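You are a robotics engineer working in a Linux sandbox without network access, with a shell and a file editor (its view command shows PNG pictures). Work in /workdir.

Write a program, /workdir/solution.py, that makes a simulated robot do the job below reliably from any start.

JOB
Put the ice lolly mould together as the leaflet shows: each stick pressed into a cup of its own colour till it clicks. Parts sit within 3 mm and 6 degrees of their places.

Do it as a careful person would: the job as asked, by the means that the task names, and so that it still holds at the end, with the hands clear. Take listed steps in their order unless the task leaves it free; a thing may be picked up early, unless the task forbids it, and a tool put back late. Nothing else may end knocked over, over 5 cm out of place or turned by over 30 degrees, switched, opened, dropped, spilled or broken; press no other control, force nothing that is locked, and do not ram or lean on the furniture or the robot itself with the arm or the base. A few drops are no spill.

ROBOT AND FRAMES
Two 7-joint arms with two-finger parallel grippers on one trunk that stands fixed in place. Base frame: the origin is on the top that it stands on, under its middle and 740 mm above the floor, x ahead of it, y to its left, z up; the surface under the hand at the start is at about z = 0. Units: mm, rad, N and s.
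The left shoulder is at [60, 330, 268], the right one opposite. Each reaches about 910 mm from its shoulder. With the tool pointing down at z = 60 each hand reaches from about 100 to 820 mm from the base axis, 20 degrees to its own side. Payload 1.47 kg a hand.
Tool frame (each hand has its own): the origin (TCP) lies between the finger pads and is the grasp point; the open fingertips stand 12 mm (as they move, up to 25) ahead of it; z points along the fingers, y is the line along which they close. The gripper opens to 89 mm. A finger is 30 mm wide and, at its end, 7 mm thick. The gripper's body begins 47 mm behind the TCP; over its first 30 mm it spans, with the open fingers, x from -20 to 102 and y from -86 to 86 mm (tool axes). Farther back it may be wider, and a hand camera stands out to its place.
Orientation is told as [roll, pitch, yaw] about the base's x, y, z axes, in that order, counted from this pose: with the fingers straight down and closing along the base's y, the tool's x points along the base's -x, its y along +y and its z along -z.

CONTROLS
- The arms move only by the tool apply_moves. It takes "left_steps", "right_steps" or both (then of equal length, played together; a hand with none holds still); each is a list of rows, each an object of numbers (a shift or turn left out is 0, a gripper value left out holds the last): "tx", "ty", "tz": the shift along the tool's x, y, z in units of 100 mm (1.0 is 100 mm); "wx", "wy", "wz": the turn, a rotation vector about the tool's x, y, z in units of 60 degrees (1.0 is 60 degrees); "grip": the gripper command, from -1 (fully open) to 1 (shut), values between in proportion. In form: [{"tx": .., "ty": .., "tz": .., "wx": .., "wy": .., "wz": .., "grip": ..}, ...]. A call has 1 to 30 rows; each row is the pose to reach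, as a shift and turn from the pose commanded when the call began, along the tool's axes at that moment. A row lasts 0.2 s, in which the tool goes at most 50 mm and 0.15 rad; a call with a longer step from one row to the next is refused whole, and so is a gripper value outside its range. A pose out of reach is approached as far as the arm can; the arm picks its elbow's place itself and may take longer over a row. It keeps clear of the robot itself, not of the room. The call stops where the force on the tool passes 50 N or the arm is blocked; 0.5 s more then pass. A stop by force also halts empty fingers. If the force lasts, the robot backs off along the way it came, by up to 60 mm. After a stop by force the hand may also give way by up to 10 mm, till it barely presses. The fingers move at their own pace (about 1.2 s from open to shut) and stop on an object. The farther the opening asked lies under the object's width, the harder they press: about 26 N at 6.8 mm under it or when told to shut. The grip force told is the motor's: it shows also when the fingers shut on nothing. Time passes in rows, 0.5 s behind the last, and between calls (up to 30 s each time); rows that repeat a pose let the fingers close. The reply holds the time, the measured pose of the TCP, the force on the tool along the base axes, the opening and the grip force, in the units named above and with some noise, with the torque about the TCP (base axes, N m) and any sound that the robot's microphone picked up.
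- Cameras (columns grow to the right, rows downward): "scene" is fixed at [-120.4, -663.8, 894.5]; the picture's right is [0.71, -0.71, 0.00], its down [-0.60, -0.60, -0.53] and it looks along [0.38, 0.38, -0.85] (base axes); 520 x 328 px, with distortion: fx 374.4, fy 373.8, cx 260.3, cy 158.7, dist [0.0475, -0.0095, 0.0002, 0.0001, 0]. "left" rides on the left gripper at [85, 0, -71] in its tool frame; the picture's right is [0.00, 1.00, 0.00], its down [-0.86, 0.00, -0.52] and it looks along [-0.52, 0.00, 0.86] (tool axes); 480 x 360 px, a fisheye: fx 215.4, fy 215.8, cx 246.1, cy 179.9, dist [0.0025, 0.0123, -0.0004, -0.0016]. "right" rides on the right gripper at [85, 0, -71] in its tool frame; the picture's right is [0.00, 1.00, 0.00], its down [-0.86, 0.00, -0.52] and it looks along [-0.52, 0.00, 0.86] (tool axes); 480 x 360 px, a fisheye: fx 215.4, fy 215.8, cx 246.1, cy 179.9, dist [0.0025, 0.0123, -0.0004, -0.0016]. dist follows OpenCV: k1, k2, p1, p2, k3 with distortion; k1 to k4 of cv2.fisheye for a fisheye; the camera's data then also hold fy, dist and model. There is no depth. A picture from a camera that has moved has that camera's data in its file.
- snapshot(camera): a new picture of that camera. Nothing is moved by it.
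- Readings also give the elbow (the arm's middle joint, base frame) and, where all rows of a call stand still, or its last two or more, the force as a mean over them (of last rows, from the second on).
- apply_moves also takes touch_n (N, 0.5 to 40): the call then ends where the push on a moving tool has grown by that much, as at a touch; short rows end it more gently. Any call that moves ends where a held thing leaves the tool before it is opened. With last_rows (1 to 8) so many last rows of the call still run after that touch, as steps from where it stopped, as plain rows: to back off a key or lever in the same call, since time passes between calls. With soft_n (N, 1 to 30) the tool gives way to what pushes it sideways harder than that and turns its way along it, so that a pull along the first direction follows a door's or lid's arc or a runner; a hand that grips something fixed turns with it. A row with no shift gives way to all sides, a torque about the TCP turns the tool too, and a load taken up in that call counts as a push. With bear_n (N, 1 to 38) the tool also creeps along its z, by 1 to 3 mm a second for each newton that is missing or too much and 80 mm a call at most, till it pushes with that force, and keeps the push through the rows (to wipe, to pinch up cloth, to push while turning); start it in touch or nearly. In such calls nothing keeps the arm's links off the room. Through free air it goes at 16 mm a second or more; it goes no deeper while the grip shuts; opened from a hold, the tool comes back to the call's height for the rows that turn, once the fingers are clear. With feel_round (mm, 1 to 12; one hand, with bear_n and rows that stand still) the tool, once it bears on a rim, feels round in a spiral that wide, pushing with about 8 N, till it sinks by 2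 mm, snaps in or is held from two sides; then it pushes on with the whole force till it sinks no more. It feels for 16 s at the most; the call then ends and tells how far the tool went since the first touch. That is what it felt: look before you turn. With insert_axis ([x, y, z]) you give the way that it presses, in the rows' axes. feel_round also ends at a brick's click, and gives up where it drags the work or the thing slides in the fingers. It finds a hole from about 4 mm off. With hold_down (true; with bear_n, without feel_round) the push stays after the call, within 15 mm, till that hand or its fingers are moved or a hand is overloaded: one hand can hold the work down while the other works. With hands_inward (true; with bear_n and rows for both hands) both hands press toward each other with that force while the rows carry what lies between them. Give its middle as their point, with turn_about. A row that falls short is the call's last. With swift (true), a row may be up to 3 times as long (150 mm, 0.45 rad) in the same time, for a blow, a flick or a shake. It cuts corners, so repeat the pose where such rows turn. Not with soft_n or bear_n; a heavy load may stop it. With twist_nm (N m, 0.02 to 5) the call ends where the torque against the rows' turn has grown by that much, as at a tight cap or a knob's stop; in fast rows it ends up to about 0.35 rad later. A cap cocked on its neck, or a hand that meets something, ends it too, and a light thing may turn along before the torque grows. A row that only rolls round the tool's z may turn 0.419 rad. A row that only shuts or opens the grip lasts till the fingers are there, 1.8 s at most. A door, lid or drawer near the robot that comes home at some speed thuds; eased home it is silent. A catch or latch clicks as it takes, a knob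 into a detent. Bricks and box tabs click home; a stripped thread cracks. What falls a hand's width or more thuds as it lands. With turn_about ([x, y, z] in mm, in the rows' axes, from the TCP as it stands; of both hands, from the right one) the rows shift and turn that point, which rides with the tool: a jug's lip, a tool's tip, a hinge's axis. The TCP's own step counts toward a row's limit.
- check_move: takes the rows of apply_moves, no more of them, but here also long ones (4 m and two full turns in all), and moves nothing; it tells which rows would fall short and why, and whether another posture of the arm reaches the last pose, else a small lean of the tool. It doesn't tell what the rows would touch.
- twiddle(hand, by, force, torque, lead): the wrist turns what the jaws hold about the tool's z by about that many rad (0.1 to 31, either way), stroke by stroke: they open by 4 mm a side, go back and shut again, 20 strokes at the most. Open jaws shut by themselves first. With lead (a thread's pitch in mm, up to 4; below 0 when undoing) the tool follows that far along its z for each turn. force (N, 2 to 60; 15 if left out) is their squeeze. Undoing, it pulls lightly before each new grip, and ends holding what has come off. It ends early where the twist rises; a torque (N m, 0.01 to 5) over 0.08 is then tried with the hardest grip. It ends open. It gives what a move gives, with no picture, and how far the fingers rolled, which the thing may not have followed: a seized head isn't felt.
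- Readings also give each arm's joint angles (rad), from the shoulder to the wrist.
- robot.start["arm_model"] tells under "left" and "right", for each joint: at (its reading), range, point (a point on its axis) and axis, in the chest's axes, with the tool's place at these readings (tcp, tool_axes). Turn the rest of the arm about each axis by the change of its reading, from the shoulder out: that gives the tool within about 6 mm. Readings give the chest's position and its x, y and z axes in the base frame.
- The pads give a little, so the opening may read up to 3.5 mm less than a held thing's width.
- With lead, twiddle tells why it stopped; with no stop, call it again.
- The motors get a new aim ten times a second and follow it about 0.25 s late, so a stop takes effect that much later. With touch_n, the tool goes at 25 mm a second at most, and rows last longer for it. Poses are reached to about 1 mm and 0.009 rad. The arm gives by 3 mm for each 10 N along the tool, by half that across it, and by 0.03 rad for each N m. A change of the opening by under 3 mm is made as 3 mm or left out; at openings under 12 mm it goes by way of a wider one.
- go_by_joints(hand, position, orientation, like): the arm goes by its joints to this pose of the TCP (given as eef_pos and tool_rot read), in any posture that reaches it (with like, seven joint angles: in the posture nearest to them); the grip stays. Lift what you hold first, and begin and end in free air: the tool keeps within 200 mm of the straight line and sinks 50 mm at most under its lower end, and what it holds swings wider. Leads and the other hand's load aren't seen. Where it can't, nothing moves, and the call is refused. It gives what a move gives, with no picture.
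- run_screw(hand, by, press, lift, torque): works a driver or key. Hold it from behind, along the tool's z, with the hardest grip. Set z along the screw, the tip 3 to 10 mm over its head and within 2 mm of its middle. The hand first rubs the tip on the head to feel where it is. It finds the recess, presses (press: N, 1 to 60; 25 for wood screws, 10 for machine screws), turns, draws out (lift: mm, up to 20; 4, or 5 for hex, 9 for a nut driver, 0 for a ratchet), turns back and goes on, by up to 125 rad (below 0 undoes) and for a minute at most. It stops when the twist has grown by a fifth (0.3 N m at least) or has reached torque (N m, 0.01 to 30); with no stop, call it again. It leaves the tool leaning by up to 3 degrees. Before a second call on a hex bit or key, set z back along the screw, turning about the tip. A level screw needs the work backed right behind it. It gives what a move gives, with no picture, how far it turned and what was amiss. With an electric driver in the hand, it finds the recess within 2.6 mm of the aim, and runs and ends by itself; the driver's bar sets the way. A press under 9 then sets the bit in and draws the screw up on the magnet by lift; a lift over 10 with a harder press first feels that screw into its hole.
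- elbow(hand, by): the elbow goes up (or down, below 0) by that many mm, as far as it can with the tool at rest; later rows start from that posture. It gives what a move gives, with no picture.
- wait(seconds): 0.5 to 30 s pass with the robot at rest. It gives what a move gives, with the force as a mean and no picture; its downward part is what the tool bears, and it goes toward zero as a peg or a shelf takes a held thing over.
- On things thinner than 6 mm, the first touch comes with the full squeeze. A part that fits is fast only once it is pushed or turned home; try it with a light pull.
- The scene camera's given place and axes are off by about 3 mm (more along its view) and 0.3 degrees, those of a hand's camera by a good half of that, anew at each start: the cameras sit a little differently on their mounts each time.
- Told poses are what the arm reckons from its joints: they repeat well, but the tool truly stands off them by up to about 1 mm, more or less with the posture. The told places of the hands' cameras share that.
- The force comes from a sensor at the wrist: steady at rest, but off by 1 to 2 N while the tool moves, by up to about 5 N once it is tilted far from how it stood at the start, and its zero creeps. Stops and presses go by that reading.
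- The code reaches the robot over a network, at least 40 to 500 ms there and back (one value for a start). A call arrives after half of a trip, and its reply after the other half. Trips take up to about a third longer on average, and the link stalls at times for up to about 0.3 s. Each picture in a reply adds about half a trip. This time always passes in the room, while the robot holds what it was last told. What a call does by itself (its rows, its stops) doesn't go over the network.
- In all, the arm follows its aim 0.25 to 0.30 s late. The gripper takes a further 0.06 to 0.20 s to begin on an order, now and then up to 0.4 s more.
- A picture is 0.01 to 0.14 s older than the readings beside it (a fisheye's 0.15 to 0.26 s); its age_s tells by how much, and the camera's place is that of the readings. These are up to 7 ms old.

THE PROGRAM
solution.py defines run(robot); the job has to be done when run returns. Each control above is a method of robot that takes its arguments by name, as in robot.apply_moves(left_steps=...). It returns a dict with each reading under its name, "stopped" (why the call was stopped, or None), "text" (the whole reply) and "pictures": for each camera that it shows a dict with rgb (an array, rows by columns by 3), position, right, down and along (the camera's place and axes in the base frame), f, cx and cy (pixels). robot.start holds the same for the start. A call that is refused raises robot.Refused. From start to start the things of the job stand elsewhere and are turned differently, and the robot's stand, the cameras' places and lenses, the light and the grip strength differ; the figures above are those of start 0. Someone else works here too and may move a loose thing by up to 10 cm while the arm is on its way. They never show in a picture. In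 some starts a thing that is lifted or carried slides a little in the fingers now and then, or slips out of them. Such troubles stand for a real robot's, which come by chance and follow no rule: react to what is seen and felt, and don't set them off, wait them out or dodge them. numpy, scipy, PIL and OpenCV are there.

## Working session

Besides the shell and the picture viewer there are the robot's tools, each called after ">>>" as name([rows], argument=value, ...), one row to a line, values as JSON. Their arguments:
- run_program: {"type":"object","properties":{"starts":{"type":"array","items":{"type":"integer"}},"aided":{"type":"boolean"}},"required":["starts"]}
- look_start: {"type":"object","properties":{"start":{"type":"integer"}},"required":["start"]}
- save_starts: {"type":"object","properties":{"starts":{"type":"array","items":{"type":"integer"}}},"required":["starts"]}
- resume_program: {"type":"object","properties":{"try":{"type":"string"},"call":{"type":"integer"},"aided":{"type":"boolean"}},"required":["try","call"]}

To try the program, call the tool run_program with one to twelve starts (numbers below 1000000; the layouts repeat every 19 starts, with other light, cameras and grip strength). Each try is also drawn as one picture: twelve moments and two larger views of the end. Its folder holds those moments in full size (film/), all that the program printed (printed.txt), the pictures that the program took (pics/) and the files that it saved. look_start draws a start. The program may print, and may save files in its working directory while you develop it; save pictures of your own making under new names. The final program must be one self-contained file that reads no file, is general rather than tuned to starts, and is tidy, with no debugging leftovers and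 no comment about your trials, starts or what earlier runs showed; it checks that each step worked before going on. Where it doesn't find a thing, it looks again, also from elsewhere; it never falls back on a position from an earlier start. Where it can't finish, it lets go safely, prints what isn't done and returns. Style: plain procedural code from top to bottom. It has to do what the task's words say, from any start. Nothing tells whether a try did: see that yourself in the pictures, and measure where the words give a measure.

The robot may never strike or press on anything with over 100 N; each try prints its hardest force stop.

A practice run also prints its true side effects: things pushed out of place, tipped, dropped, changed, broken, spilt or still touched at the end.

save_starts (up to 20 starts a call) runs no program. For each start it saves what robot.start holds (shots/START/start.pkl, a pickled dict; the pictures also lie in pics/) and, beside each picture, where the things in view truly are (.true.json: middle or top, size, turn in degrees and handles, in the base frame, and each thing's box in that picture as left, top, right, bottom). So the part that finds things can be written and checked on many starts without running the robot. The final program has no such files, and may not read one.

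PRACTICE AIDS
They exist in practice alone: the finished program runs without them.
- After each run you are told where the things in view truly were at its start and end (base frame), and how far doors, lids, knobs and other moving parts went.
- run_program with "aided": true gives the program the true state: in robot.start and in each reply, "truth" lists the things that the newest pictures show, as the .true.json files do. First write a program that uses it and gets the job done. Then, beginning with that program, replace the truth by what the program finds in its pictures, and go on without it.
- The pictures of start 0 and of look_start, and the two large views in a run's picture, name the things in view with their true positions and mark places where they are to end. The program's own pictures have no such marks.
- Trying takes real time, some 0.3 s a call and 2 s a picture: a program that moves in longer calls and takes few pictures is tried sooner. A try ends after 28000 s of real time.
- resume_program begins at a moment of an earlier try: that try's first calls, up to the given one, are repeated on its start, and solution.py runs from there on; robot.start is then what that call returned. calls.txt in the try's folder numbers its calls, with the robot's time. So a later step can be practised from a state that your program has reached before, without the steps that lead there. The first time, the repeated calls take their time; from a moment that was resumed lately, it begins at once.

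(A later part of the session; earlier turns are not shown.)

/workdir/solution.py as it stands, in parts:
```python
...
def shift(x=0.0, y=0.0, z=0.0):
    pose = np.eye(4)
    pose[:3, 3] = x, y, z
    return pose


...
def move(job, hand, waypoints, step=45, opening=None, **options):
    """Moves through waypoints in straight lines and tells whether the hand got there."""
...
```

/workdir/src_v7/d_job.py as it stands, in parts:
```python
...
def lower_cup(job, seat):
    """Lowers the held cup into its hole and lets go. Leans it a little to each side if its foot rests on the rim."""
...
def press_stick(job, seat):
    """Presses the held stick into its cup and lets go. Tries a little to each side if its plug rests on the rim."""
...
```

```bash
cd /workdir; sed -n 331,700p src/d_job.py
```

```text
            continue
        move(job, taker, [goal @ shift(z=-60)], opening=grasp['width'] + 22)
        see_held(job, [snap(job, giver), snap(job, taker)], fresh=True)
        goal = tool(job, giver) @ inverse(held['grasp']['pose']) @ grasp['pose']
        fits = fit_together(held['grasp'], [grasp])[0] >= 0 and in_reach(job, taker, [goal @ shift(z=-45), goal])
        if not fits or not close_on(job, taker, goal, grasp, 22):
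            move(job, taker, [tool(job, taker) @ shift(z=-90)])
            return False
        pose = tool(job, giver) @ inverse(held['grasp']['pose'])
        set_gap(job, giver, held['grasp']['width'] + 12)
        job['held'] = dict(held, hand=taker, grasp=dict(grasp, pose=inverse(pose) @ tool(job, taker)))
        move(job, giver, [tool(job, giver) @ shift(z=-90)], step=20)
        see_held(job, [snap(job, giver), snap(job, taker)], fresh=True)
        park(job, giver)
        return True
    park(job, taker)
    return False


def let_go(job):
    hand, grasp = job['held']['hand'], job['held']['grasp']
    job['held'] = None
    set_gap(job, hand, grasp['width'] + 13)
    move(job, hand, [shift(z=45) @ tool(job, hand)], step=15)
    move(job, hand, [shift(z=35) @ tool(job, hand)], opening=FULL_GAP)


def height_over(job, hand, goal):
    return tool(job, hand)[2, 3] - goal[2, 3]


def lower_cup(job, seat):
    """Lowers the held cup into its hole and lets go. Leans it a little to each side if its foot rests on the rim."""
    hand, band = job['held']['hand'], shift(z=65)
    for lean in ((0, 0, 0), (0.07, 0, 0), (-0.07, 0, 0), (0, 0.08, 0), (0, -0.08, 0)):
        goal = seat @ band @ turn(lean) @ inverse(band) @ job['held']['grasp']['pose']
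        move(job, hand, [shift(z=66) @ goal])
        if move(job, hand, [shift(z=11) @ goal], step=5, touch_n=6):
            move(job, hand, [shift(z=-5) @ goal], step=3, touch_n=4)
        if height_over(job, hand, goal) < 12:
            let_go(job)
            return 'seated'
        move(job, hand, [raised(tool(job, hand), goal[2, 3] + 66)], step=15)
    return 'stuck'


def push(job, hand):
    """Pushes down on what the hand touches till it clicks, harder if need be, and eases off again."""
    for force in (24, 36):
        if not job['clicked']:
            down = -Z @ tool(job, hand)[:3, :3]
            act(job, 'apply_moves', **{hand + '_steps': [{}] * 6}, bear_n=force, insert_axis=down.tolist())
    move(job, hand, [shift(z=0.3 * max(0.0, job['reply'][hand + '_ft_force'][2])) @ tool(job, hand)])


def press_stick(job, seat):
    """Presses the held stick into its cup and lets go. Tries a little to each side if its plug rests on the rim."""
    hand, grasp = job['held']['hand'], job['held']['grasp']
    goal = seat @ grasp['pose']
    move(job, hand, [shift(z=62) @ goal])
    move(job, hand, [shift(z=28) @ goal], step=5, touch_n=6)
    if height_over(job, hand, goal) > 38:
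        move(job, hand, [raised(tool(job, hand), goal[2, 3] + 62)], step=15)
        return 'stuck'
    job['clicked'] = False
    for offset in ((0, 0), (3, 0), (-3, 0), (0, 2.5), (0, -2.5)):
        aim = seat @ shift(*offset) @ grasp['pose']
        if any(offset):
            move(job, hand, [shift(z=8) @ tool(job, hand), shift(z=15) @ aim], step=4)
        move(job, hand, [shift(z=-5) @ aim], step=3, touch_n=18)
        push(job, hand)
        if job['clicked'] or height_over(job, hand, goal) < 1:
            break
    let_go(job)
    return 'seated' if job['clicked'] else 'left in the cup'


def press_home(job, hole):
    """Feels with shut fingers for a stick in a cup and presses it down. Tells whether one is home there."""
    top = seat_pose(job, 'stick', hole) @ shift(z=HEIGHT['stick'] + tip_reach(0))
    goals = np.array([top @ turn(Z, yaw) @ DOWN for yaw in np.radians(np.arange(0, 360, 30))])
    points, boxes = obstacles(job, top[:3, 3]), gripper_boxes(0, 0)
    room = [crowding(clearance(shift(z=-4) @ goal, boxes, points)) for goal in goals]
    ways = sorted((cost, hand, i) for hand in HANDS for i, cost in enumerate(strain(job, hand, goals) + room)
                  if np.isfinite(cost))
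    for _, hand, i in ways[:4]:
        park(job, other(hand))
        if travel(job, hand, shift(z=45) @ goals[i], [goals[i]], opening=0):
            set_gap(job, hand, 0)
            job['clicked'] = False
            move(job, hand, [shift(z=-5) @ goals[i]], step=3, touch_n=4)
            felt = job['reply']['stopped'] and height_over(job, hand, goals[i]) > -3
            if felt:
                push(job, hand)
            home = felt and (job['clicked'] or abs(height_over(job, hand, goals[i])) < 2.5)
            move(job, hand, [shift(z=45) @ tool(job, hand)], step=15)
            return home
    return False


def seat_held(job, hole, flip):
    """Carries the held part over its seat, measures both and puts it in. Gives what came of it."""
    held = job['held']
    hand, kind = held['hand'], held['part']['kind']
    hover = shift(z=70 if kind == 'cup' else 62)
    park(job, other(hand))
    goal = seat_pose(job, kind, hole) @ flip @ held['grasp']['pose']
    if np.linalg.norm((hover @ goal - tool(job, hand))[:3, 3]) > 15 or angle_between(goal, tool(job, hand)) > 0.2:
        if not travel(job, hand, hover @ goal, [goal]):
            job['shunned'][hand].append((goal, 30))
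            return 'out of reach'
    view = snap(job, hand)
    part = dict(held['part'], pose=tool(job, hand) @ inverse(held['grasp']['pose']))
    if not follow_fixture(job, 'rack', without([view], [part]), 0.42):
        return 'moved' if look_at_rack(job, hand, 350) else 'rack lost'
    see_held(job, [view])
    seat = seat_pose(job, kind, hole) @ flip
    goal = seat @ held['grasp']['pose']
    if np.linalg.norm((hover @ goal - tool(job, hand))[:3, 3]) > 15 or angle_between(goal, tool(job, hand)) > 0.2:
        return 'moved'
    return lower_cup(job, seat) if kind == 'cup' else press_stick(job, seat)


def put_down(job):
    """Lays the held part on a free spot of the table, or where it is if no such spot is in reach."""
    hand, part, grasp = (job['held'][key] for key in ('hand', 'part', 'grasp'))
    body = carry(inverse(grasp['pose']), SKIN[part['kind']])
    park(job, other(hand))
    spots = np.array([(x, y, 0.0) for x in range(160, 381, 40) for y in range(-640, 241, 40)])
    room = [apart(obstacles(job, spot), spot).min(initial=130) for spot in spots]
    costs = np.abs(np.linalg.norm(spots - job['arms'][hand]['shoulder'], axis=1) - 450) / 10 - room
    height = max(body[:, 2].max() - 2, tip_reach(0))
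    spots = spots[np.argsort(costs)[:6]]
    for goal in [shift(x, y, height) @ turn(Z, yaw) @ DOWN for x, y, _ in spots for yaw in (0, 1.5, -1.5)]:
        if travel(job, hand, shift(z=70) @ goal, [goal]):
            break
    move(job, hand, [shift(z=height - tool(job, hand)[2, 3]) @ tool(job, hand)], step=5, touch_n=4)
    let_go(job)


def ways_to_regrasp(job, hole, cost):
    """Grasps by the other hand that lead to a seat, at once or by handing the part back, each with its cost."""
    hand, grasp, kind = job['held']['hand'], job['held']['grasp'], job['held']['part']['kind']
    seats = seat_costs(job, kind, hole)
    takers, back = ways_on(job, kind, grasp, seats[other(hand)]), 8 + seats[hand].min()
    if back >= min([cost - 6] + [way[0] for way in takers]):
        return takers
    leans = np.array([abs(one['pose'][2, 2]) for one in job['grasps'][kind]])
    sideways = ways_on(job, kind, grasp, np.where(leans < 0.3, leans, np.inf))
    return [(back + extra, one) for extra, one in sideways if ways_on(job, kind, one, seats[hand])]


def deliver(job, hole):
    """Brings the held part to its seat, by way of the other hand if need be. Gives what came of it."""
    kind, outcomes = job['held']['part']['kind'], []
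    while len(outcomes) < 9 and outcomes.count('stuck') < 2 and 'rack lost' not in outcomes:
        costs, flips = ways_to_seat(job, job['held']['hand'], [job['held']['grasp']], kind, hole)
        cost = costs.min()
        takers = ways_to_regrasp(job, hole, cost) if cost > 8 else []
        if takers and takers[0][0] + 6 < min(cost, 30):
            outcomes.append(hand_over(job, takers[:4]))
        else:
            outcomes.append(seat_held(job, hole, flips[costs.argmin()]) if cost < 30 else 'stuck')
        if not job['held']:
            return outcomes[-1]
    put_down(job)
    return 'put down'


def candidates(job, kind, colour):
    return [part for part in job['loose'] if part['kind'] == kind and part['colour'] == colour]


def on_rack(job, parts):
    return [part for part in parts if is_over(job['fixtures'], 'rack', middle(part))]


def fill(job, kind, hole):
    """Fetches a part for a hole and seats it. Gives what came of it."""
    colour = job['plan'][hole]
    wanted = job['plan'].count(colour) - sum(part['kind'] == kind and part['colour'] == colour for part in seated(job))
    if kind == 'stick' and len(candidates(job, kind, colour)) < wanted and press_home(job, hole):
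        return 'seated'
    for spot in [spot for one, spot in job['unsure'] if one == colour][:3]:
        if len(candidates(job, kind, colour)) < wanted:
            look_closely(job, hand_for(spot), spot)
    if (kind, hole) in job['done']:
        return 'seated'
    parts = on_rack(job, candidates(job, kind, colour)) or candidates(job, kind, colour)
    if not parts:
        return 'not found'
    rest = [one for one in job['loose'] if all(one is not part for part in parts)]
    seats = seat_costs(dict(job, loose=rest), kind, hole)
    way = best_way(job, parts, seats)
    spot = middle(way['part'] if way else parts[0])
    views = look_closely(job, way['hand'] if way else hand_for(spot), spot)
    parts = [part for part in candidates(job, kind, colour) if apart(middle(part), spot) < 60]
    if not parts or (kind, hole) in job['done']:
        return 'moved'
    for _ in range(5):
        way = best_way(job, parts, seats)
        outcome = pick_up(job, way, views) if way else 'blocked'
        if outcome != 'out of reach':
            break
    return deliver(job, hole) if outcome == 'held' else outcome


def new_job(robot):
    """All that the program knows, as it stands before the first look.

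    fixtures: the poses of the rack, the stand and the leaflet; plan: the colour for each hole;
    loose: the parts still to be seated; unsure: coloured spots that want a closer look;
    done: the kind and hole of each seated part; held: the part in a hand, with the grasp;
    mounts: the corrections of the cameras' poses; shunned: poses that did not work, each with a penalty.
    """
    chest = np.array(robot.start['chest position'])
    arms = {hand: dict(model, chest=chest, shoulder=chest + model['point'][0])
            for hand, model in robot.start['arm_model'].items()}
    columns = [(*arm['shoulder'][:2], 70, 340) for arm in arms.values()] + [(*chest[:2], 60, 200)]
    trunk = np.array([(x + radius * np.cos(a), y + radius * np.sin(a), z) for x, y, radius, top in columns
                      for a in np.arange(0, 6.28, 0.1) for z in range(0, top, 7)])
    return dict(robot=robot, reply=robot.start, arms=arms, trunk=trunk, clutter=np.zeros((0, 3)),
                mounts={hand: np.eye(4) for hand in HANDS}, calibrated=set(), shunned={hand: [] for hand in HANDS},
                grasps={kind: list_grasps(kind) for kind in PIECES}, least_room=1, surveys=0,
                fixtures={}, printed=None, plan=None, loose=[], unsure=[], done=[], held=None, clicked=False)


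def run(robot):
    job = new_job(robot)
    while job['plan'] is None and job['surveys'] < 4:
        survey(job)
    if job['plan'] is None:
        print('Nothing is done: the rack or the leaflet was not found.')
        return
    tasks = [(kind, hole) for kind in PIECES for hole in range(len(HOLES))]
    setbacks = dict.fromkeys(tasks, 0)
    while True:
        ready = [(kind, hole) for kind, hole in tasks if (kind, hole) not in job['done'] and setbacks[kind, hole] < 8
                 and (kind == 'cup' or ('cup', hole) in job['done'])]
        if not ready:
            break
        task = min(ready, key=lambda one: (not on_rack(job, candidates(job, one[0], job['plan'][one[1]])),
                                           tasks.index(one) // 3, setbacks[one]))
        job['least_room'] = np.clip(2 - setbacks[task], -3, 1)
        try:
            outcome = fill(job, *task)
        except Dropped:
            outcome = 'dropped'
        setbacks[task] += 1
        if outcome == 'seated' and task not in job['done']:
            job['done'].append(task)
        if outcome in ('not found', 'dropped', 'put down'):
            survey(job)
        if len(job['done']) == len(tasks):
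            check_seats(job, look_at_rack(job, 'right', 300))
    for hand in HANDS:
        park(job, hand)
    for kind, hole in tasks:
        if (kind, hole) not in job['done']:
            print(f"Not done: the {COLOURS[job['plan'][hole]]} {kind} for hole {hole + 1}.")
    if len(job['done']) == len(tasks):
        print('The mould is put together.')
```

```bash
cd /workdir; cp -r src src_v8; python - <<'EOF'
p='src/d_job.py'
s=open(p).read()
a="""            job['clicked'] = False
            move(job, hand, [shift(z=-5) @ goals[i]], step=3, touch_n=4)
"""
b="""            move(job, hand, [shift(z=-5) @ goals[i]], step=3, touch_n=4)
            job['clicked'] = False
"""
assert s.count(a)==1
s=s.replace(a,b)
a="""    return lower_cup(job, seat) if kind == 'cup' else press_stick(job, seat)
"""
b="""    outcome = lower_cup(job, seat) if kind == 'cup' else press_stick(job, seat)
    if outcome == 'stuck':
        job['shunned'][hand].append((goal, 12))
    return outcome
"""
assert s.count(a)==1
s=s.replace(a,b)
open(p,'w').write(s)
EOF
./mk.sh final; awk 'length>120' solution.py | wc -l; grep -nE "open\(|import |pickle|truth|FAULT|imwrite|save|print\(" solution.py; python -m pyflakes solution.py 2>&1 | head; cat dev/wrap.py | head -80
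```

```text
1608 solution.py
0
8:import cv2
9:import numpy as np
10:from scipy.spatial.transform import Rotation
1579:        print('Nothing is done: the rack or the leaflet was not found.')
1606:            print(f"Not done: the {COLOURS[job['plan'][hole]]} {kind} for hole {hole + 1}.")
1608:        print('The mould is put together.')
python3.13: No module named pyflakes


# ======== development logging only ========
import pickle as _pk, time as _tm, traceback as _tb
_L = dict(f=None, depth=0, truth=None, snaps=[], job=None, states=[], calls=0, faults=0)
FAULT = 0.0
def _log(*a):
    job = _L['job']
    _L['f'].write(f"{job['reply']['time'] if job else 0:6.1f} c{_L['calls']:<4d}" + '  ' * _L['depth'] + ' '.join(str(x) for x in a) + '\n'); _L['f'].flush()
def _v(v, n=1): return np.round(np.asarray(v, float), n).tolist()
def _p(part):
    pose = part['pose']; c = middle(part); tilt = np.degrees(np.arccos(np.clip(pose[2, 2], -1, 1))); yaw = np.degrees(np.arctan2(pose[1, 0], pose[0, 0]))
    s = f"{COLOURS[part['colour']][:2]}-{part['kind']}{_v(c, 0)} t{tilt:.0f} y{yaw:.0f} sup{part.get('support', 0):.2f} sc{part.get('score', 0):.0f}"
    ts = [t for t in _L['truth'] or [] if t['name'] == f"{COLOURS[part['colour']]} lolly {part['kind']}"]
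    if ts:
        t = min(ts, key=lambda t: np.linalg.norm(c - t['centre']))
        s += f" ERR{_v(c - t['centre'])} dt{tilt - t['tilt']:.0f} dy{(yaw - t['yaw'] + 90) % 180 - 90:.0f}"
    return s
def _g(g): a = g['pose']; return f"w{g['width']} z{_v(a[:3, 2], 2)} tip{_v(a[:3, 3] + tip_reach(g['width']) * a[:3, 2])}"
def _fx(job, name):
    if name not in job['fixtures']: return 'none'
    p = job['fixtures'][name]; yaw = np.degrees(np.arctan2(p[1, 0], p[0, 0])); s = f"{_v(p[:2, 3])} y{yaw:.1f}"
    ts = [t for t in _L['truth'] or [] if t['name'] == {'rack': 'lolly rack', 'stand': 'lolly stick board'}.get(name)]
    return s + (f" ERR{_v(p[:2, 3] - ts[0]['centre'][:2])} {(yaw - ts[0]['yaw'] + 90) % 180 - 90:.1f}" if ts else '')
def _wrap(name, before=None, after=None):
    f = globals().get(name)
    if f is None: return
    def g(*a, **k):
        _L['job'] = a[0]
        if before: _log(name, before(*a, **k)); _L['depth'] += 1
        try: r = f(*a, **k)
        except Dropped:
            if name == 'fill': _log('fill -> DROPPED')
            raise
        finally:
            if before: _L['depth'] -= 1
        t = after(r, *a, **k) if after else None
        if t is not None: _log(name, '->', t)
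        return r
    globals()[name] = g
def _state(job):
    import copy
    _L['states'].append(dict(calls=_L['calls'], snaps=len(_L['snaps']), job=copy.deepcopy({k: v for k, v in job.items() if k not in ('robot', 'grasps', 'trunk', 'reply')}), reply={k: v for k, v in job['reply'].items() if k not in ('pictures', 'text', 'truth')}))
    return f"S{len(_L['states']) - 1}"
def _held(job):
    h = job['held']
    if not h: return 'NOTHING HELD'
    return h['hand'] + ' ' + _p(dict(h['part'], pose=tool(job, h['hand']) @ inverse(h['grasp']['pose']), support=_L.get('sup', 0), score=_L.get('edges', 0))) + ' ' + _g(h['grasp']) + f" gap {gap(job, h['hand'])} P{len(_L['snaps']) - 1}"
_judge = judge_part
def judge_part(part, views, fixtures):
    r = _judge(part, views, fixtures)
    if not fixtures and r['edges'] > _L.get('edges', 0): _L['sup'], _L['edges'] = r['support'], r['edges']
    return r
_wrap('fill', lambda job, kind, hole: f"{kind} {hole} {COLOURS[job['plan'][hole]]} {_state(job)}", lambda r, *a: str(r).upper() if r != 'seated' else r)
_wrap('survey', lambda job: job['surveys'], lambda r, job: f"rack {_fx(job, 'rack')} stand {_fx(job, 'stand')} leaflet {_fx(job, 'leaflet')} plan {job['plan']} loose {len(job['loose'])} unsure {[(c, _v(s[:2], 0)) for c, s in job['unsure']]} mounts {[_v(m[:3, 3]) for m in job['mounts'].values()]}")
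_wrap('look_closely', None, lambda r, job, hand, p: f"{hand} {_v(p, 0)} views {len(r)} P{len(_L['snaps']) - 1} loose {len(job['loose'])} " + ' | '.join(_p(q) for q in job['loose'] if np.linalg.norm((middle(q) - p)[:2]) < 45) + ' ' + _state(job))
_wrap('pick_up', lambda job, way, views: f"{way['hand']} cost {way['cost']:.1f} {_g(way['grasp'])} spare {way['spare']} skew {np.degrees(angle_between(way['aim'], way['grasp']['pose'])):.0f}", lambda r, *a: None if r == 'held' else r.upper())
_wrap('close_on', None, lambda r, job, hand, goal, grasp, spare: f"{r} gap {gap(job, hand)} off {_v((inverse(goal) @ tool(job, hand))[:3, 3])}")
_see = see_held
def see_held(job, views, **k):
    _L['sup'] = _L['edges'] = 0
    if job['held']: _state(job)
    r = _see(job, views, **k); _log('see_held ->', _held(job), f"S{len(_L['states']) - 1}"); return r
_wrap('hand_over', lambda job, takers: _g(takers[0][1]) + ' ' + _state(job), lambda r, *a: None if r else 'FAILED')
_wrap('seat_held', None, lambda r, *a: None if r == 'seated' else r.upper())
for _n in ('lower_cup', 'press_stick', 'press_home'): _wrap(_n, None, lambda r, job, *a: f"{r} rack {_fx(job, 'rack')}")
_hov = height_over
def height_over(job, hand, goal):
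    _log('off', _v(tool(job, hand)[:3, 3] - goal[:3, 3]), 'F', job['reply'][hand + '_ft_force']); return _hov(job, hand, goal)
_wrap('check_seats', None, lambda r, job, views: f"{len(job['done'])} P{len(_L['snaps']) - 1} {_state(job)}")
_wrap('travel', None, lambda r, job, hand, goal, *a, **k: None if r else f"FAILED {hand} {_v(goal[:3, 3], 0)} z{_v(goal[:3, 2], 2)}")
_wrap('follow_fixture', None, lambda r, job, name, views, *a: None if r else f"LOST {name}")
_wrap('put_down', lambda job: 'PUT DOWN', lambda r, job: r)
def _moved(truth):
    for t in truth or []:
        if 'centre' in t and not t['name'].endswith(('cup', 'stick')):
            old = _L.setdefault('where', {}).get(t['name']); _L['where'][t['name']] = t
            if old and np.linalg.norm(np.array(old['centre']) - t['centre']) > 5: _log('TRUTH MOVED', t['name'], old['centre'], old.get('yaw'), '->', t['centre'], t.get('yaw'))
class _Robot:
    def __init__(self, robot): self.r = robot; self.start = robot.start; self.Refused = robot.Refused
```

```bash
cd /workdir; cat src/b_vision.py
```

```text
# ---------------------------------------------------------------- pictures

def project(view, points):
    """Pixels of points in a fisheye picture."""
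    local = (points - view['eye']) @ view['axes']
    side = np.hypot(local[..., 0], local[..., 1]) + 1e-9
    angle = np.arctan2(side, local[..., 2])
    k, square = view['dist'], angle * angle
    scale = angle * (1 + square * (k[0] + square * (k[1] + square * (k[2] + square * k[3])))) / side
    return (local[..., :2] * scale[..., None] * view['focal'] + view['centre']).astype(np.float32)


def sample(view, layer, points):
    """A layer of a view at a two-dimensional array of points."""
    return cv2.remap(view[layer], project(view, points), None, cv2.INTER_LINEAR)


def make_view(picture, tcp, opening, mount):
    """Prepares a picture. Its 'marks' tell how orange, green and purple a pixel is, and whether it is of use."""
    camera = np.eye(4)
    camera[:3] = np.array([picture['right'], picture['down'], picture['along'], picture['position']], float).T
    camera = camera @ mount
    view = dict(eye=camera[:3, 3], axes=camera[:3, :3], dist=picture['dist'],
                focal=np.array([picture['f'], picture['fy']]), centre=np.array([picture['cx'], picture['cy']]))
    image = cv2.GaussianBlur(picture['rgb'].astype(np.float32), (0, 0), 0.6)
    rows, columns = np.indices(image.shape[:2])
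    free = (np.hypot(columns - picture['cx'], rows - picture['cy']) < 1.05 * picture['f']).astype(np.uint8)
    for low, high in gripper_boxes(opening, opening)[:6]:
        for side in (1, -1):
            pixels = project(view, carry(tcp, lattice(low - 1, high + 1, 12) * (1, side, 1)))
            cv2.fillConvexPoly(free, cv2.convexHull(pixels).round().astype(np.int32), 0)
    logs = np.log(image + 10)
    red, yellow = logs[..., 0] - logs[..., 1], logs[..., 1] - logs[..., 2]
    warmth = red + 0.5 * yellow
    table = (free > 0) & (yellow > 0.12) & (yellow < 0.65) & (red > 0) & (red < 0.45) & (image[..., 1] > 60)
    table_warmth = np.percentile(warmth[table], 85) if table.sum() > 5000 else 0.45
    table_red = np.median((red - 0.62 * yellow)[table]) if table.sum() > 5000 else 0.0
    shiny = 0.7 * ramp(red - 0.62 * yellow - max(table_red, 0), 0.04, 0.11) * ramp(yellow, 0.04, 0.12)
    orange = np.maximum(ramp(warmth - table_warmth, 0.12, 0.45) * ramp(red, 0, 0.1) * ramp(yellow, -0.1, 0.05), shiny)
    green = ramp(np.minimum(0.35 * yellow - red, 0.25 - 2 * red), 0.08, 0.4) * ramp(yellow, -0.05, 0.1)
    purple = ramp(np.minimum(red - yellow, 4 * red), 0.08, 0.35) * ramp(-yellow, -0.02, 0.1)
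    pale = (free > 0) & (np.abs(red) < 0.15) & (np.abs(yellow) < 0.2) & (image[..., 1] > 110)
    neutral = np.median((red - yellow)[pale]) if pale.sum() > 2000 else -0.02
    tint = cv2.GaussianBlur(red - yellow, (0, 0), 0.8) - neutral
    green = np.maximum(green, GLARE * pale * ramp(-tint, 0.03, 0.08) * ramp(-red, -0.02, 0.01))
    purple = np.maximum(purple, GLARE * pale * ramp(tint, 0.035, 0.08) * ramp(-yellow, -0.03, 0.01))
    lit = ramp(image.max(2), 10, 22)
    view['marks'] = np.dstack([orange, green, purple, lit]).astype(np.float32) * free[..., None]
    view['clutter'] = (ramp(-red, 0.1, 0.25) * ramp(-yellow, 0.1, 0.25) * free).astype(np.float32)
    view['image'] = image
    return view


def bare(marks):
    """How surely marks show something that is no part."""
    return marks[..., 3] * (1 - ramp(marks[..., :3].max(-1), 0.3, 0.9))


def in_sight(view, points, fixtures):
    """Which points are not hidden behind the rack, the stand or the leaflet."""
    seen = np.ones(points.shape[:-1], bool)
    for name, pose in fixtures.items():
        back = inverse(pose)
        eye = carry(back, view['eye'])
        rays = carry(back, points) - eye + 1e-9
        for low, high in BOXES[name][:2]:
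            a, b = (low - eye) / rays, (high - eye) / rays
            enter, leave = np.minimum(a, b).max(-1), np.maximum(a, b).min(-1)
            seen &= ~((enter < leave) & (enter > 0) & (enter < (np.inf if name == 'leaflet' else 1)))
    return seen


def evidence(view, colour, points, fixtures):
    """Above 0 where the colour shows, below 0 where the background does, and 0 where the view can't tell."""
    marks = sample(view, 'marks', points)
    own = marks[..., colour]
    foreign = ramp(marks[..., :3].sum(-1) - own, 0.2, 0.9)
    return (1.8 * own - 0.8) * marks[..., 3] * (1 - foreign) * in_sight(view, points, fixtures)


def facing(view, centre):
    """Axes of the plane through a point that faces the camera."""
    ahead = unit(centre - view['eye'])
    right = unit(np.cross(view['axes'][:, 1], ahead))
    return np.array([right, np.cross(ahead, right), ahead])


def flatten(view, centre, axes, points):
    local = (points - view['eye']) @ axes.T
    return (local[..., :2] / local[..., 2:] * np.linalg.norm(centre - view['eye'])).astype(np.float32)


def silhouette(flat_pieces, size, step):
    mask = np.zeros((size, size), np.uint8)
    for flat in flat_pieces:
        corners = (cv2.convexHull(flat) / step + (size - 1) / 2) * 16
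        cv2.fillConvexPoly(mask, corners.round().astype(np.int32), 1, cv2.LINE_8, 4)
    return mask


def window(view, centre, size, step):
    axes = facing(view, centre)
    line = (np.arange(size) - (size - 1) / 2) * step
    return axes, centre + line[None, :, None] * axes[0] + line[:, None, None] * axes[1]


def part_outline(view, part):
    """Points on a part's outline as a view sees it, and the way out at each."""
    centre, pieces = middle(part), corners_of(part)
    axes = facing(view, centre)
    flat = flatten(view, centre, axes, pieces)
    starts, ends = [], []
    for corners, pixels in zip(pieces, flat):
        ring = corners[cv2.convexHull(pixels, returnPoints=False)[:, 0]]
        starts.append(ring)
        ends.append(np.roll(ring, -1, 0))
    starts, spans = np.vstack(starts), np.vstack(ends) - np.vstack(starts)
    across = np.cross(spans, unit(starts - view['eye']))
    lengths = np.linalg.norm(across, axis=1)
    covered = np.cumsum(lengths)
    places = np.arange(1.0, covered[-1], 2.0)
    edge = np.searchsorted(covered, places)
    points = starts[edge] + spans[edge] * (1 - (covered[edge] - places) / lengths[edge])[:, None]
    normals = unit(across[edge])
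    beside = (flatten(view, centre, axes, points + 1.3 * normals) * 2 + 159.5).round().astype(int).clip(0, 319)
    outer = silhouette(flat, 320, 0.5)[beside[:, 1], beside[:, 0]] == 0
    return points[outer], normals[outer]


def fixture_outline(view, pose, edges):
    """Those edges of a level top that hide what lies behind them, and the way out at each."""
    points, out = carry(pose, edges[:, :3]), edges[:, 3:] @ pose[:3, :3].T
    rays = unit(points - view['eye'])
    clean = np.sum(out * rays, 1) > -0.12
    return points[clean], unit(np.cross(np.cross(Z, out), rays) * -1)[clean]


def find_edges(view, points, normals, reach, colour=None):
    """How far along each normal the picture has an edge, of a colour or of any kind, and how sure that is."""
    step = max(np.linalg.norm(points.mean(0) - view['eye']) / view['focal'][0] / 2, reach / 14)
    offsets = np.arange(-int(reach / step) - 5, int(reach / step) + 6) * step
    probes = points[:, None] + offsets[:, None] * normals[:, None]
    image, marks = sample(view, 'image', probes), sample(view, 'marks', probes)
    inner, outer = marks[:, :-8], marks[:, 8:]
    offsets, rows = offsets[4:-4], np.arange(len(points))
    if colour is None:
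        slope = np.linalg.norm(image[:, 5:-3] - image[:, 3:-5], axis=2)
        trust = bare(inner) * bare(outer) * slope / (slope + 15)
    else:
        own = marks[..., colour]
        trust = (own[:, 1:-7] + own[:, 2:-6] + own[:, 3:-5] - own[:, 5:-3] - own[:, 6:-2] - own[:, 7:-1]) / 3
    trust *= outer[..., 3]
    best = (trust * np.exp(-0.5 * (offsets / reach) ** 2))[:, 1:-1].argmax(1) + 1
    trust = trust[rows, best]
    if colour is not None:
        hues = image - image.mean(2, keepdims=True)
        slope = np.sum((hues[:, 5:-3] - hues[:, 3:-5]) * unit(hues[rows, best + 7] - hues[rows, best + 1])[:, None], 2)
    for _ in range(2):
        best = (best + np.argmax([slope[rows, best + d] for d in (-1, 0, 1)], 0) - 1).clip(1, len(offsets) - 2)
    before, peak, after = (slope[rows, best + d] for d in (-1, 0, 1))
    fine = np.clip(0.5 * (after - before) / np.maximum(2 * peak - before - after, 1e-3), -0.6, 0.6)
    return offsets[best] + fine * step, ramp(trust, 0.15, 0.45)


def fit_part(part, views, fixtures, reaches, stiffness=(0, 0, 0, 0, 0, 0)):
    """Draws a part's outline onto the edges in the views.

    Stiffness holds it to its first pose, along and about its own axes.
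    """
    part = dict(part)
    first, half = part['pose'], shift(z=HEIGHT[part['kind']] / 2)
    hold = np.array(stiffness) * (1, 1, 1, 900, 900, 900)
    for reach in reaches:
        frame = part['pose'] @ half
        gone = inverse(frame) @ first @ half
        matrix = np.diag(hold + (0.3, 0.3, 0.3, 150, 150, 150))
        pull = hold * np.r_[gone[:3, 3], Rotation.from_matrix(gone[:3, :3]).as_rotvec()]
        for view in views:
            points, normals = part_outline(view, part)
            offsets, trust = find_edges(view, points, normals, reach, part['colour'])
            weights = trust * in_sight(view, points, fixtures) / (1 + (offsets / (0.35 * reach)) ** 2)
            weights *= min(1.0, (200 / np.linalg.norm(frame[:3, 3] - view['eye'])) ** 2)
            rows = np.c_[normals @ frame[:3, :3], np.cross(points - frame[:3, 3], normals) @ frame[:3, :3]]
            matrix += (rows.T * weights) @ rows
            pull += rows.T @ (weights * offsets)
        change = np.linalg.solve(matrix, pull)
        part['pose'] = frame @ shift(*change[:3]) @ turn(change[3:]) @ inverse(half)
    return part


def judge_part(part, views, fixtures):
    """Notes how much of its colour a part explains (score) and what share of its outline lies on edges (support)."""
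    score, found, wanted = 0.0, 0.0, 1e-6
    for view in views:
        centre = middle(part) + 10 * unit(view['eye'] - middle(part))
        axes, points = window(view, centre, 76, 1.5)
        mask = silhouette(flatten(view, centre, axes, corners_of(part)), 76, 1.5) > 0
        score += 2.25 * evidence(view, part['colour'], points[mask][None], fixtures).sum()
        points, normals = part_outline(view, part)
        offsets, trust = find_edges(view, points, normals, 2.5, part['colour'])
        told = np.abs(evidence(view, part['colour'], (points - normals)[None], fixtures)[0]) > 0.1
        found += np.sum(told * trust * np.exp(-0.5 * (offsets / 1.2) ** 2))
        wanted += told.sum()
    return dict(part, score=score / len(views), support=found / wanted, edges=found / len(views))


def best_views(views, point, count):
    """The nearest views that show a point."""
    cube = point + lattice((-12,) * 3, (12,) * 3, 24)[None]
    showing = [view for view in views if sample(view, 'marks', cube)[..., 3].mean() > 0.3]
    return sorted(showing, key=lambda view: np.linalg.norm(view['eye'] - point))[:count]


def is_over(fixtures, name, point):
    return name in fixtures and (np.abs(carry(inverse(fixtures[name]), point)[:2]) < (105, 67)).all()


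def match_part(colour, spot, ground, views, fixtures):
    """The part that best explains the colour near a spot, of all the ways that one can rest on a ground so high."""
    centre = np.r_[spot[:2], ground + 35]
    views = best_views(views, centre, 4)
    if not views:
        return None
    line = np.arange(-30, 31, 2.0)
    moves = np.stack(np.meshgrid(line, line, [0.0]), -1).reshape(-1, 3)
    crops = []
    for view in views:
        axes, points = window(view, centre, 104, 2.0)
        cells = (flatten(view, centre, axes, centre + moves) / 2 + 20).round().astype(int).clip(0, 40)
        crops.append((view, axes, evidence(view, colour, points, fixtures).astype(np.float32), cells))
    guesses = []
    for kind in PIECES:
        for axis, tilt, height in RESTS[kind]:
            rest = turn(axis, np.radians(tilt)) @ shift(z=-HEIGHT[kind] / 2)
            ring = []
            for yaw in np.radians(np.arange(0, 360 if tilt % 180 else 180, 15)):
                pose = shift(*centre[:2], height + (ground if tilt else ground / 3)) @ turn(Z, yaw) @ rest
                pieces, total = carry(pose, PIECES[kind]), 0
                for view, axes, crop, cells in crops:
                    mask = silhouette(flatten(view, centre, axes, pieces), 64, 2.0).astype(np.float32)
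                    total = total + cv2.matchTemplate(crop, mask, cv2.TM_CCORR)[cells[:, 1], cells[:, 0]]
                ring.append((total.max(), dict(kind=kind, colour=colour, pose=shift(*moves[total.argmax()]) @ pose)))
            guesses += [g for i, g in enumerate(ring) if g[0] >= max(ring[i - 1][0], ring[(i + 1) % len(ring)][0])]
    guesses = sorted((guess for guess in guesses if intrusion(guess[1], fixtures) < 0.1), key=lambda guess: -guess[0])
    fits = [judge_part(fit_part(part, views, fixtures, (7, 5, 4, 3, 3), (0, 0, 0, 0.3, 0.3, 0.3)), views, fixtures)
            for total, part in guesses[:7] if total > 0.6 * guesses[0][0]]
    fits = [part for part in fits
            if -9 < corners_of(part)[..., 2].min() < ground + 40 and intrusion(part, fixtures) < 0.04]
    if not fits:
        return None
    best = max(fits, key=lambda part: (is_sound(part), merit(part)))
    return judge_part(fit_part(best, views, fixtures, (3, 2, 2)), views, fixtures)


def match_seat(colour, spot, views, rack):
    """A cup of a colour that sits in the hole nearest to a spot."""
    pose = min((rack @ shift(*hole, SEAT['cup']) for hole in HOLES), key=lambda seat: apart(seat[:3, 3], spot))
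    part, views = dict(kind='cup', colour=colour, pose=pose), best_views(views, carry(pose, 65 * Z), 3) or views
    return dict(judge_part(part, views, dict(rack=rack)), score=judge_part(part, views, {})['score'])


def merit(part):
    return part['score'] * (0.5 + part['support'])


def intrusion(part, fixtures):
    """The share of a part that would lie within the rack's block or the stand's rails."""
    points, inside = carry(part['pose'], SKIN[part['kind']]), 0.0
    if 'rack' in fixtures:
        local = carry(inverse(fixtures['rack']), points)
        in_hole = (np.abs(local[:, None, :2] - HOLES) < (25, 16)).all(2).any(1)
        inside += np.mean((np.abs(local) < (96, 58, 54)).all(1) & ~in_hole)
    if 'stand' in fixtures:
        body = points[(SKIN[part['kind']][:, 2] > 48) | (part['kind'] == 'cup')]
        local = np.abs(carry(inverse(fixtures['stand']), body) - (0, 0, 25))
        inside += np.mean((local[:, 0] < 96) & (np.abs(local[:, 1] - 40) < 7) & (local[:, 2] < 26))
    return inside


def is_sound(part):
    return part is not None and part['support'] > 0.45 and part['score'] > 200


def without(views, parts):
    """The views with parts that are known blanked out, but for what lies on them in another colour."""
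    views = [dict(view, marks=view['marks'].copy()) for view in views]
    for view in views:
        for part in parts:
            if (middle(part) - view['eye']) @ view['axes'][:, 2] > 30:
                mask = np.zeros(view['marks'].shape[:2], np.uint8)
                for pixels in project(view, corners_of(part)):
                    ring = cv2.convexHull(pixels).round().astype(np.int32)
                    cv2.fillConvexPoly(mask, ring, 1)
                    cv2.polylines(mask, [ring], True, 1, 2)
                marks = view['marks'][mask > 0]
                marks[:, part['colour']] = 0
                view['marks'][mask > 0] = marks * (marks[:, :3].max(1, keepdims=True) > 0.8)
    return views


def find_parts(views, fixtures, known, area):
    """All parts that the views show within an area, but for the known ones, and the coloured spots left unexplained."""
    views = without(views, known)
    (x0, x1), (y0, y1) = area
    grid = np.stack(np.meshgrid(np.arange(x0, x1, 5.0), np.arange(y0, y1, 5.0), (12, 24, 38, 52, 66, 80, 96)), -1)
    points = grid.reshape(len(grid), -1, 3)
    looks = []
    for view in views:
        rays = points - view['eye']
        steep = np.hypot(rays[..., 0], rays[..., 1]) < -1.3 * rays[..., 2]
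        looks.append((project(view, points), steep & in_sight(view, points, fixtures)))
    parts, unsure, tried = [], [], np.zeros(grid.shape[:2] + (3,), bool)
    for _ in range(30):
        votes, voters = 0, 0.7
        for view, (pixels, usable) in zip(views, looks):
            marks = cv2.remap(view['marks'], pixels, None, cv2.INTER_LINEAR) * usable[..., None]
            own, valid = marks[..., :3], marks[..., 3:]
            votes = votes + own
            voters = voters + valid - 0.8 * (own.sum(-1, keepdims=True) - own) * valid
        solid = ramp(votes / np.maximum(voters, 0.7), 0.45, 0.7).reshape(grid.shape)
        heat = cv2.GaussianBlur(solid.sum(2).astype(np.float32), (0, 0), 2.0) * ~tried
        row, column, colour = np.unravel_index(heat.argmax(), heat.shape)
        if heat.max() < 0.15:
            break
        spot = grid[row, column, 0]
        matches, grounds = [], (0, 52) if is_over(fixtures, 'stand', spot) else (0,)
        if is_over(fixtures, 'rack', spot):
            matches += filter(is_sound, [match_seat(int(colour), spot, views, fixtures['rack'])])
            grounds = (52, 78, 0)
        for ground in grounds:
            if all(part['support'] < 0.6 for part in matches):
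                matches += filter(is_sound, [match_part(int(colour), spot, ground, views, fixtures)])
        if matches:
            parts.append(max(matches, key=merit))
            views = without(views, parts[-1:])
        else:
            unsure.append((colour, spot))
            tried[..., colour] |= np.linalg.norm(grid[:, :, 0] - spot, axis=-1) < 30
    return parts, unsure


def edge_weights(view, points, misses, trust):
    """An edge counts the less, the farther it is from the camera and from where it was expected."""
    return trust / (1 + (misses / 0.3) ** 2) * (200 / np.linalg.norm(points - view['eye'], axis=1)) ** 2


def fit_fixture(pose, edges, views, reaches, riders=()):
    """Draws a level top's edges, and the parts that ride in it, onto the edges in the views.

    Gives its pose and the share of the edges that was found, with most weight on the worse of its two directions.
    """
    for reach in reaches:
        matrix, pull, found, wanted = np.diag([0.1, 0.1, 100.0]), np.zeros(3), np.zeros(2), np.full(2, 4.0)
        for view in views:
            outlines = [(*fixture_outline(view, pose, edges), None)]
            for part in riders:
                points, normals = part_outline(view, dict(part, pose=pose @ part['pose']))
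                shown = (points[:, 2] > edges[0, 2] - 0.5) & (np.arange(len(points)) % 2 == 0)
                outlines.append((points[shown], normals[shown], part['colour']))
            for points, normals, colour in outlines:
                offsets, trust = find_edges(view, points, normals, reach, colour)
                weights = edge_weights(view, points, offsets / reach, trust)
                rows = np.c_[normals[:, :2], np.cross(points - pose[:3, 3], normals)[:, 2]]
                matrix += (rows.T * weights) @ rows
                pull += rows.T @ (weights * offsets)
                inner, outer = sample(view, 'marks', np.array([points - 2 * normals, points + 2 * normals]))
                if colour is None:
                    told = bare(inner) * bare(outer)
                else:
                    told = np.maximum(bare(inner), inner[:, colour]) * outer[:, 3] * (1 - outer[:, colour])
                ways = unit(normals @ pose[:3, :2]) ** 2
                found += (told * trust * np.exp(-0.5 * offsets ** 2)) @ ways
                wanted += told @ ways
        change = np.linalg.solve(matrix, pull)
        pose = shift(*change[:2]) @ pose @ turn(Z, change[2])
    return pose, (found.sum() / wanted.sum() + (found / wanted).min()) / 2


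def fit_mount(pose, views):
    """How a camera truly sits on its hand, from views of the rack. Gives the correction and the rack's pose."""
    mount = np.zeros(6)
    doubt = np.array([2, 2, 2, 0.004, 0.004, 0.004, 100, 100, 1])
    for reach in (4, 3, 3, 2, 2, 2):
        matrix, pull = np.diag(9 / doubt ** 2), np.r_[-9 * mount / doubt[:6] ** 2, 0, 0, 0]
        for view in views:
            view = remount(view, shift(*mount[:3]) @ turn(mount[3:]))
            points, normals = fixture_outline(view, pose, RACK_EDGES)
            offsets, trust = find_edges(view, points, normals, reach)
            weights = edge_weights(view, points, offsets / reach, trust)
            rows = np.c_[-normals @ view['axes'], -np.cross(points - view['eye'], normals) @ view['axes'],
                         normals[:, :2], np.cross(points - pose[:3, 3], normals)[:, 2]]
            matrix += (rows.T * weights) @ rows
            pull += rows.T @ (weights * offsets)
        change = np.linalg.solve(matrix, pull)
        mount += change[:6]
        pose = shift(*change[6:8]) @ pose @ turn(Z, change[8])
    return shift(*mount[:3]) @ turn(mount[3:]), pose


def remount(view, mount):
    return dict(view, eye=view['eye'] + view['axes'] @ mount[:3, 3], axes=view['axes'] @ mount[:3, :3])


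def level_grid(area, step, height, margin=0):
    """Points in rows and columns over an area."""
    xs, ys = (np.arange(low - margin, high + margin, float(step)) for low, high in area)
    return np.stack(np.meshgrid(xs, ys, [height]), -1)[:, :, 0]


def edge_field(views, grid):
    """The edges that the views agree on in a level grid, as vectors of twice their direction."""
    field, voters = 0, 0.6
    for view in views:
        image, marks = sample(view, 'image', grid), sample(view, 'marks', grid)
        slopes = cv2.Sobel(image, -1, 1, 0) + 1j * cv2.Sobel(image, -1, 0, 1)
        square = np.sum(slopes ** 2, 2)
        near = np.linalg.norm(grid - view['eye'], axis=-1) < 1.7 * (view['eye'][2] - grid[..., 2])
        usable = near * cv2.erode(bare(marks), np.ones((3, 3)))
        field = field + usable * square / (np.abs(square) + 80 ** 2)
        voters = voters + usable
    field = field / voters
    return cv2.GaussianBlur(np.dstack([field.real, field.imag]).astype(np.float32), (0, 0), 1.0)


def find_fixture(edges, views, area, heading=0.0, riders=()):
    """Searches an area for the rack or the stand, turned up to a quarter either way from a heading."""
    yaws, scores = heading + np.radians(np.arange(-90, 90, 3)), 0
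    for height in np.unique(edges[:, 2]):
        field = edge_field(views, level_grid(area, 2, height, 140))
        level, matches = edges[edges[:, 2] == height], []
        for yaw in yaws:
            cells = (carry(turn(Z, yaw), level[:, :3]) / 2 + 70).round().astype(int)
            double = 2 * (yaw + np.arctan2(level[:, 4], level[:, 3]))
            template = np.zeros((141, 141, 2), np.float32)
            template[cells[:, 1], cells[:, 0]] = np.c_[np.cos(double), np.sin(double)]
            matches.append(cv2.matchTemplate(field, template, cv2.TM_CCORR))
        scores = scores + np.array(matches)
    fits = []
    for _ in range(10):
        i, row, column = np.unravel_index(scores.argmax(), scores.shape)
        scores[np.arange(i - 2, i + 3) % len(yaws), max(row - 3, 0):row + 4, max(column - 3, 0):column + 4] = -np.inf
        pose = shift(area[0][0] + 2 * column, area[1][0] + 2 * row) @ turn(Z, yaws[i])
        near = best_views(views, carry(pose, edges[0, 2] * Z), 3)
        fits.append(fit_fixture(pose, edges, near or views, (5, 3, 2), riders))
    return max(fits, key=lambda fit: fit[1])


def find_clutter(views, area):
    """Points round things that are none of the job's, as far as their bluish colour tells them from the table."""
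    grid = level_grid(area, 10, 20)
    voters = 0.5 + sum(sample(view, 'marks', grid)[..., 3] for view in views)
    share = sum(sample(view, 'clutter', grid) for view in views) / voters
    ground = grid[cv2.morphologyEx(share, cv2.MORPH_OPEN, np.ones((4, 4))) > 0.4]
    return np.vstack([ground + Z * height for height in (0, 30, 60, 85)])


def read_leaflet(views):
    """Finds the leaflet, which leans behind the work, by its plan of the rack.

    Gives its pose, the plan's colours (back row first, left to right) and a score.
    """
    patches = np.array([(126 + 43 * i, 64.5 + 22.5 * j, 0) for j in (1, -1) for i in (-1, 0, 1)])
    inside = (patches[:, None] + [(x, y, 0) for x in (-11, 11) for y in (-6, 6)]).reshape(-1, 3)
    blanks = np.array([(126 + 21.5 * i, 64.5 + 22.5 * j, 0) for i in range(-3, 4) for j in range(-2, 3)
                       if i % 2 or j % 2 == 0])
    places = level_grid(((330, 620), (-380, 120)), 4, 0)
    best = (-1.0, None, None)
    for yaw in np.radians(np.arange(-115, -64, 5)):
        lean = turn(Z, yaw) @ turn(X, np.radians(60))
        points = places.reshape(-1, 1, 3).astype(np.float32) + carry(lean, np.vstack([inside, blanks]))
        marks = sum(sample(view, 'marks', points) for view in views)
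        shares = marks[..., :3] / (marks[..., 3:] + 0.5)
        colours = shares[:, :len(inside)].reshape(-1, 6, 4, 3).mean(2)
        scores = (colours.max(2).mean(1) + colours.max(2).min(1)) / 2 - 2 * shares[:, len(inside):].sum(2).mean(1)
        i = scores.argmax()
        if scores[i] > best[0]:
            best = (scores[i], shift(*places.reshape(-1, 3)[i]) @ lean, colours[i].argmax(1).tolist())
    return best[1], best[2], best[0]
```

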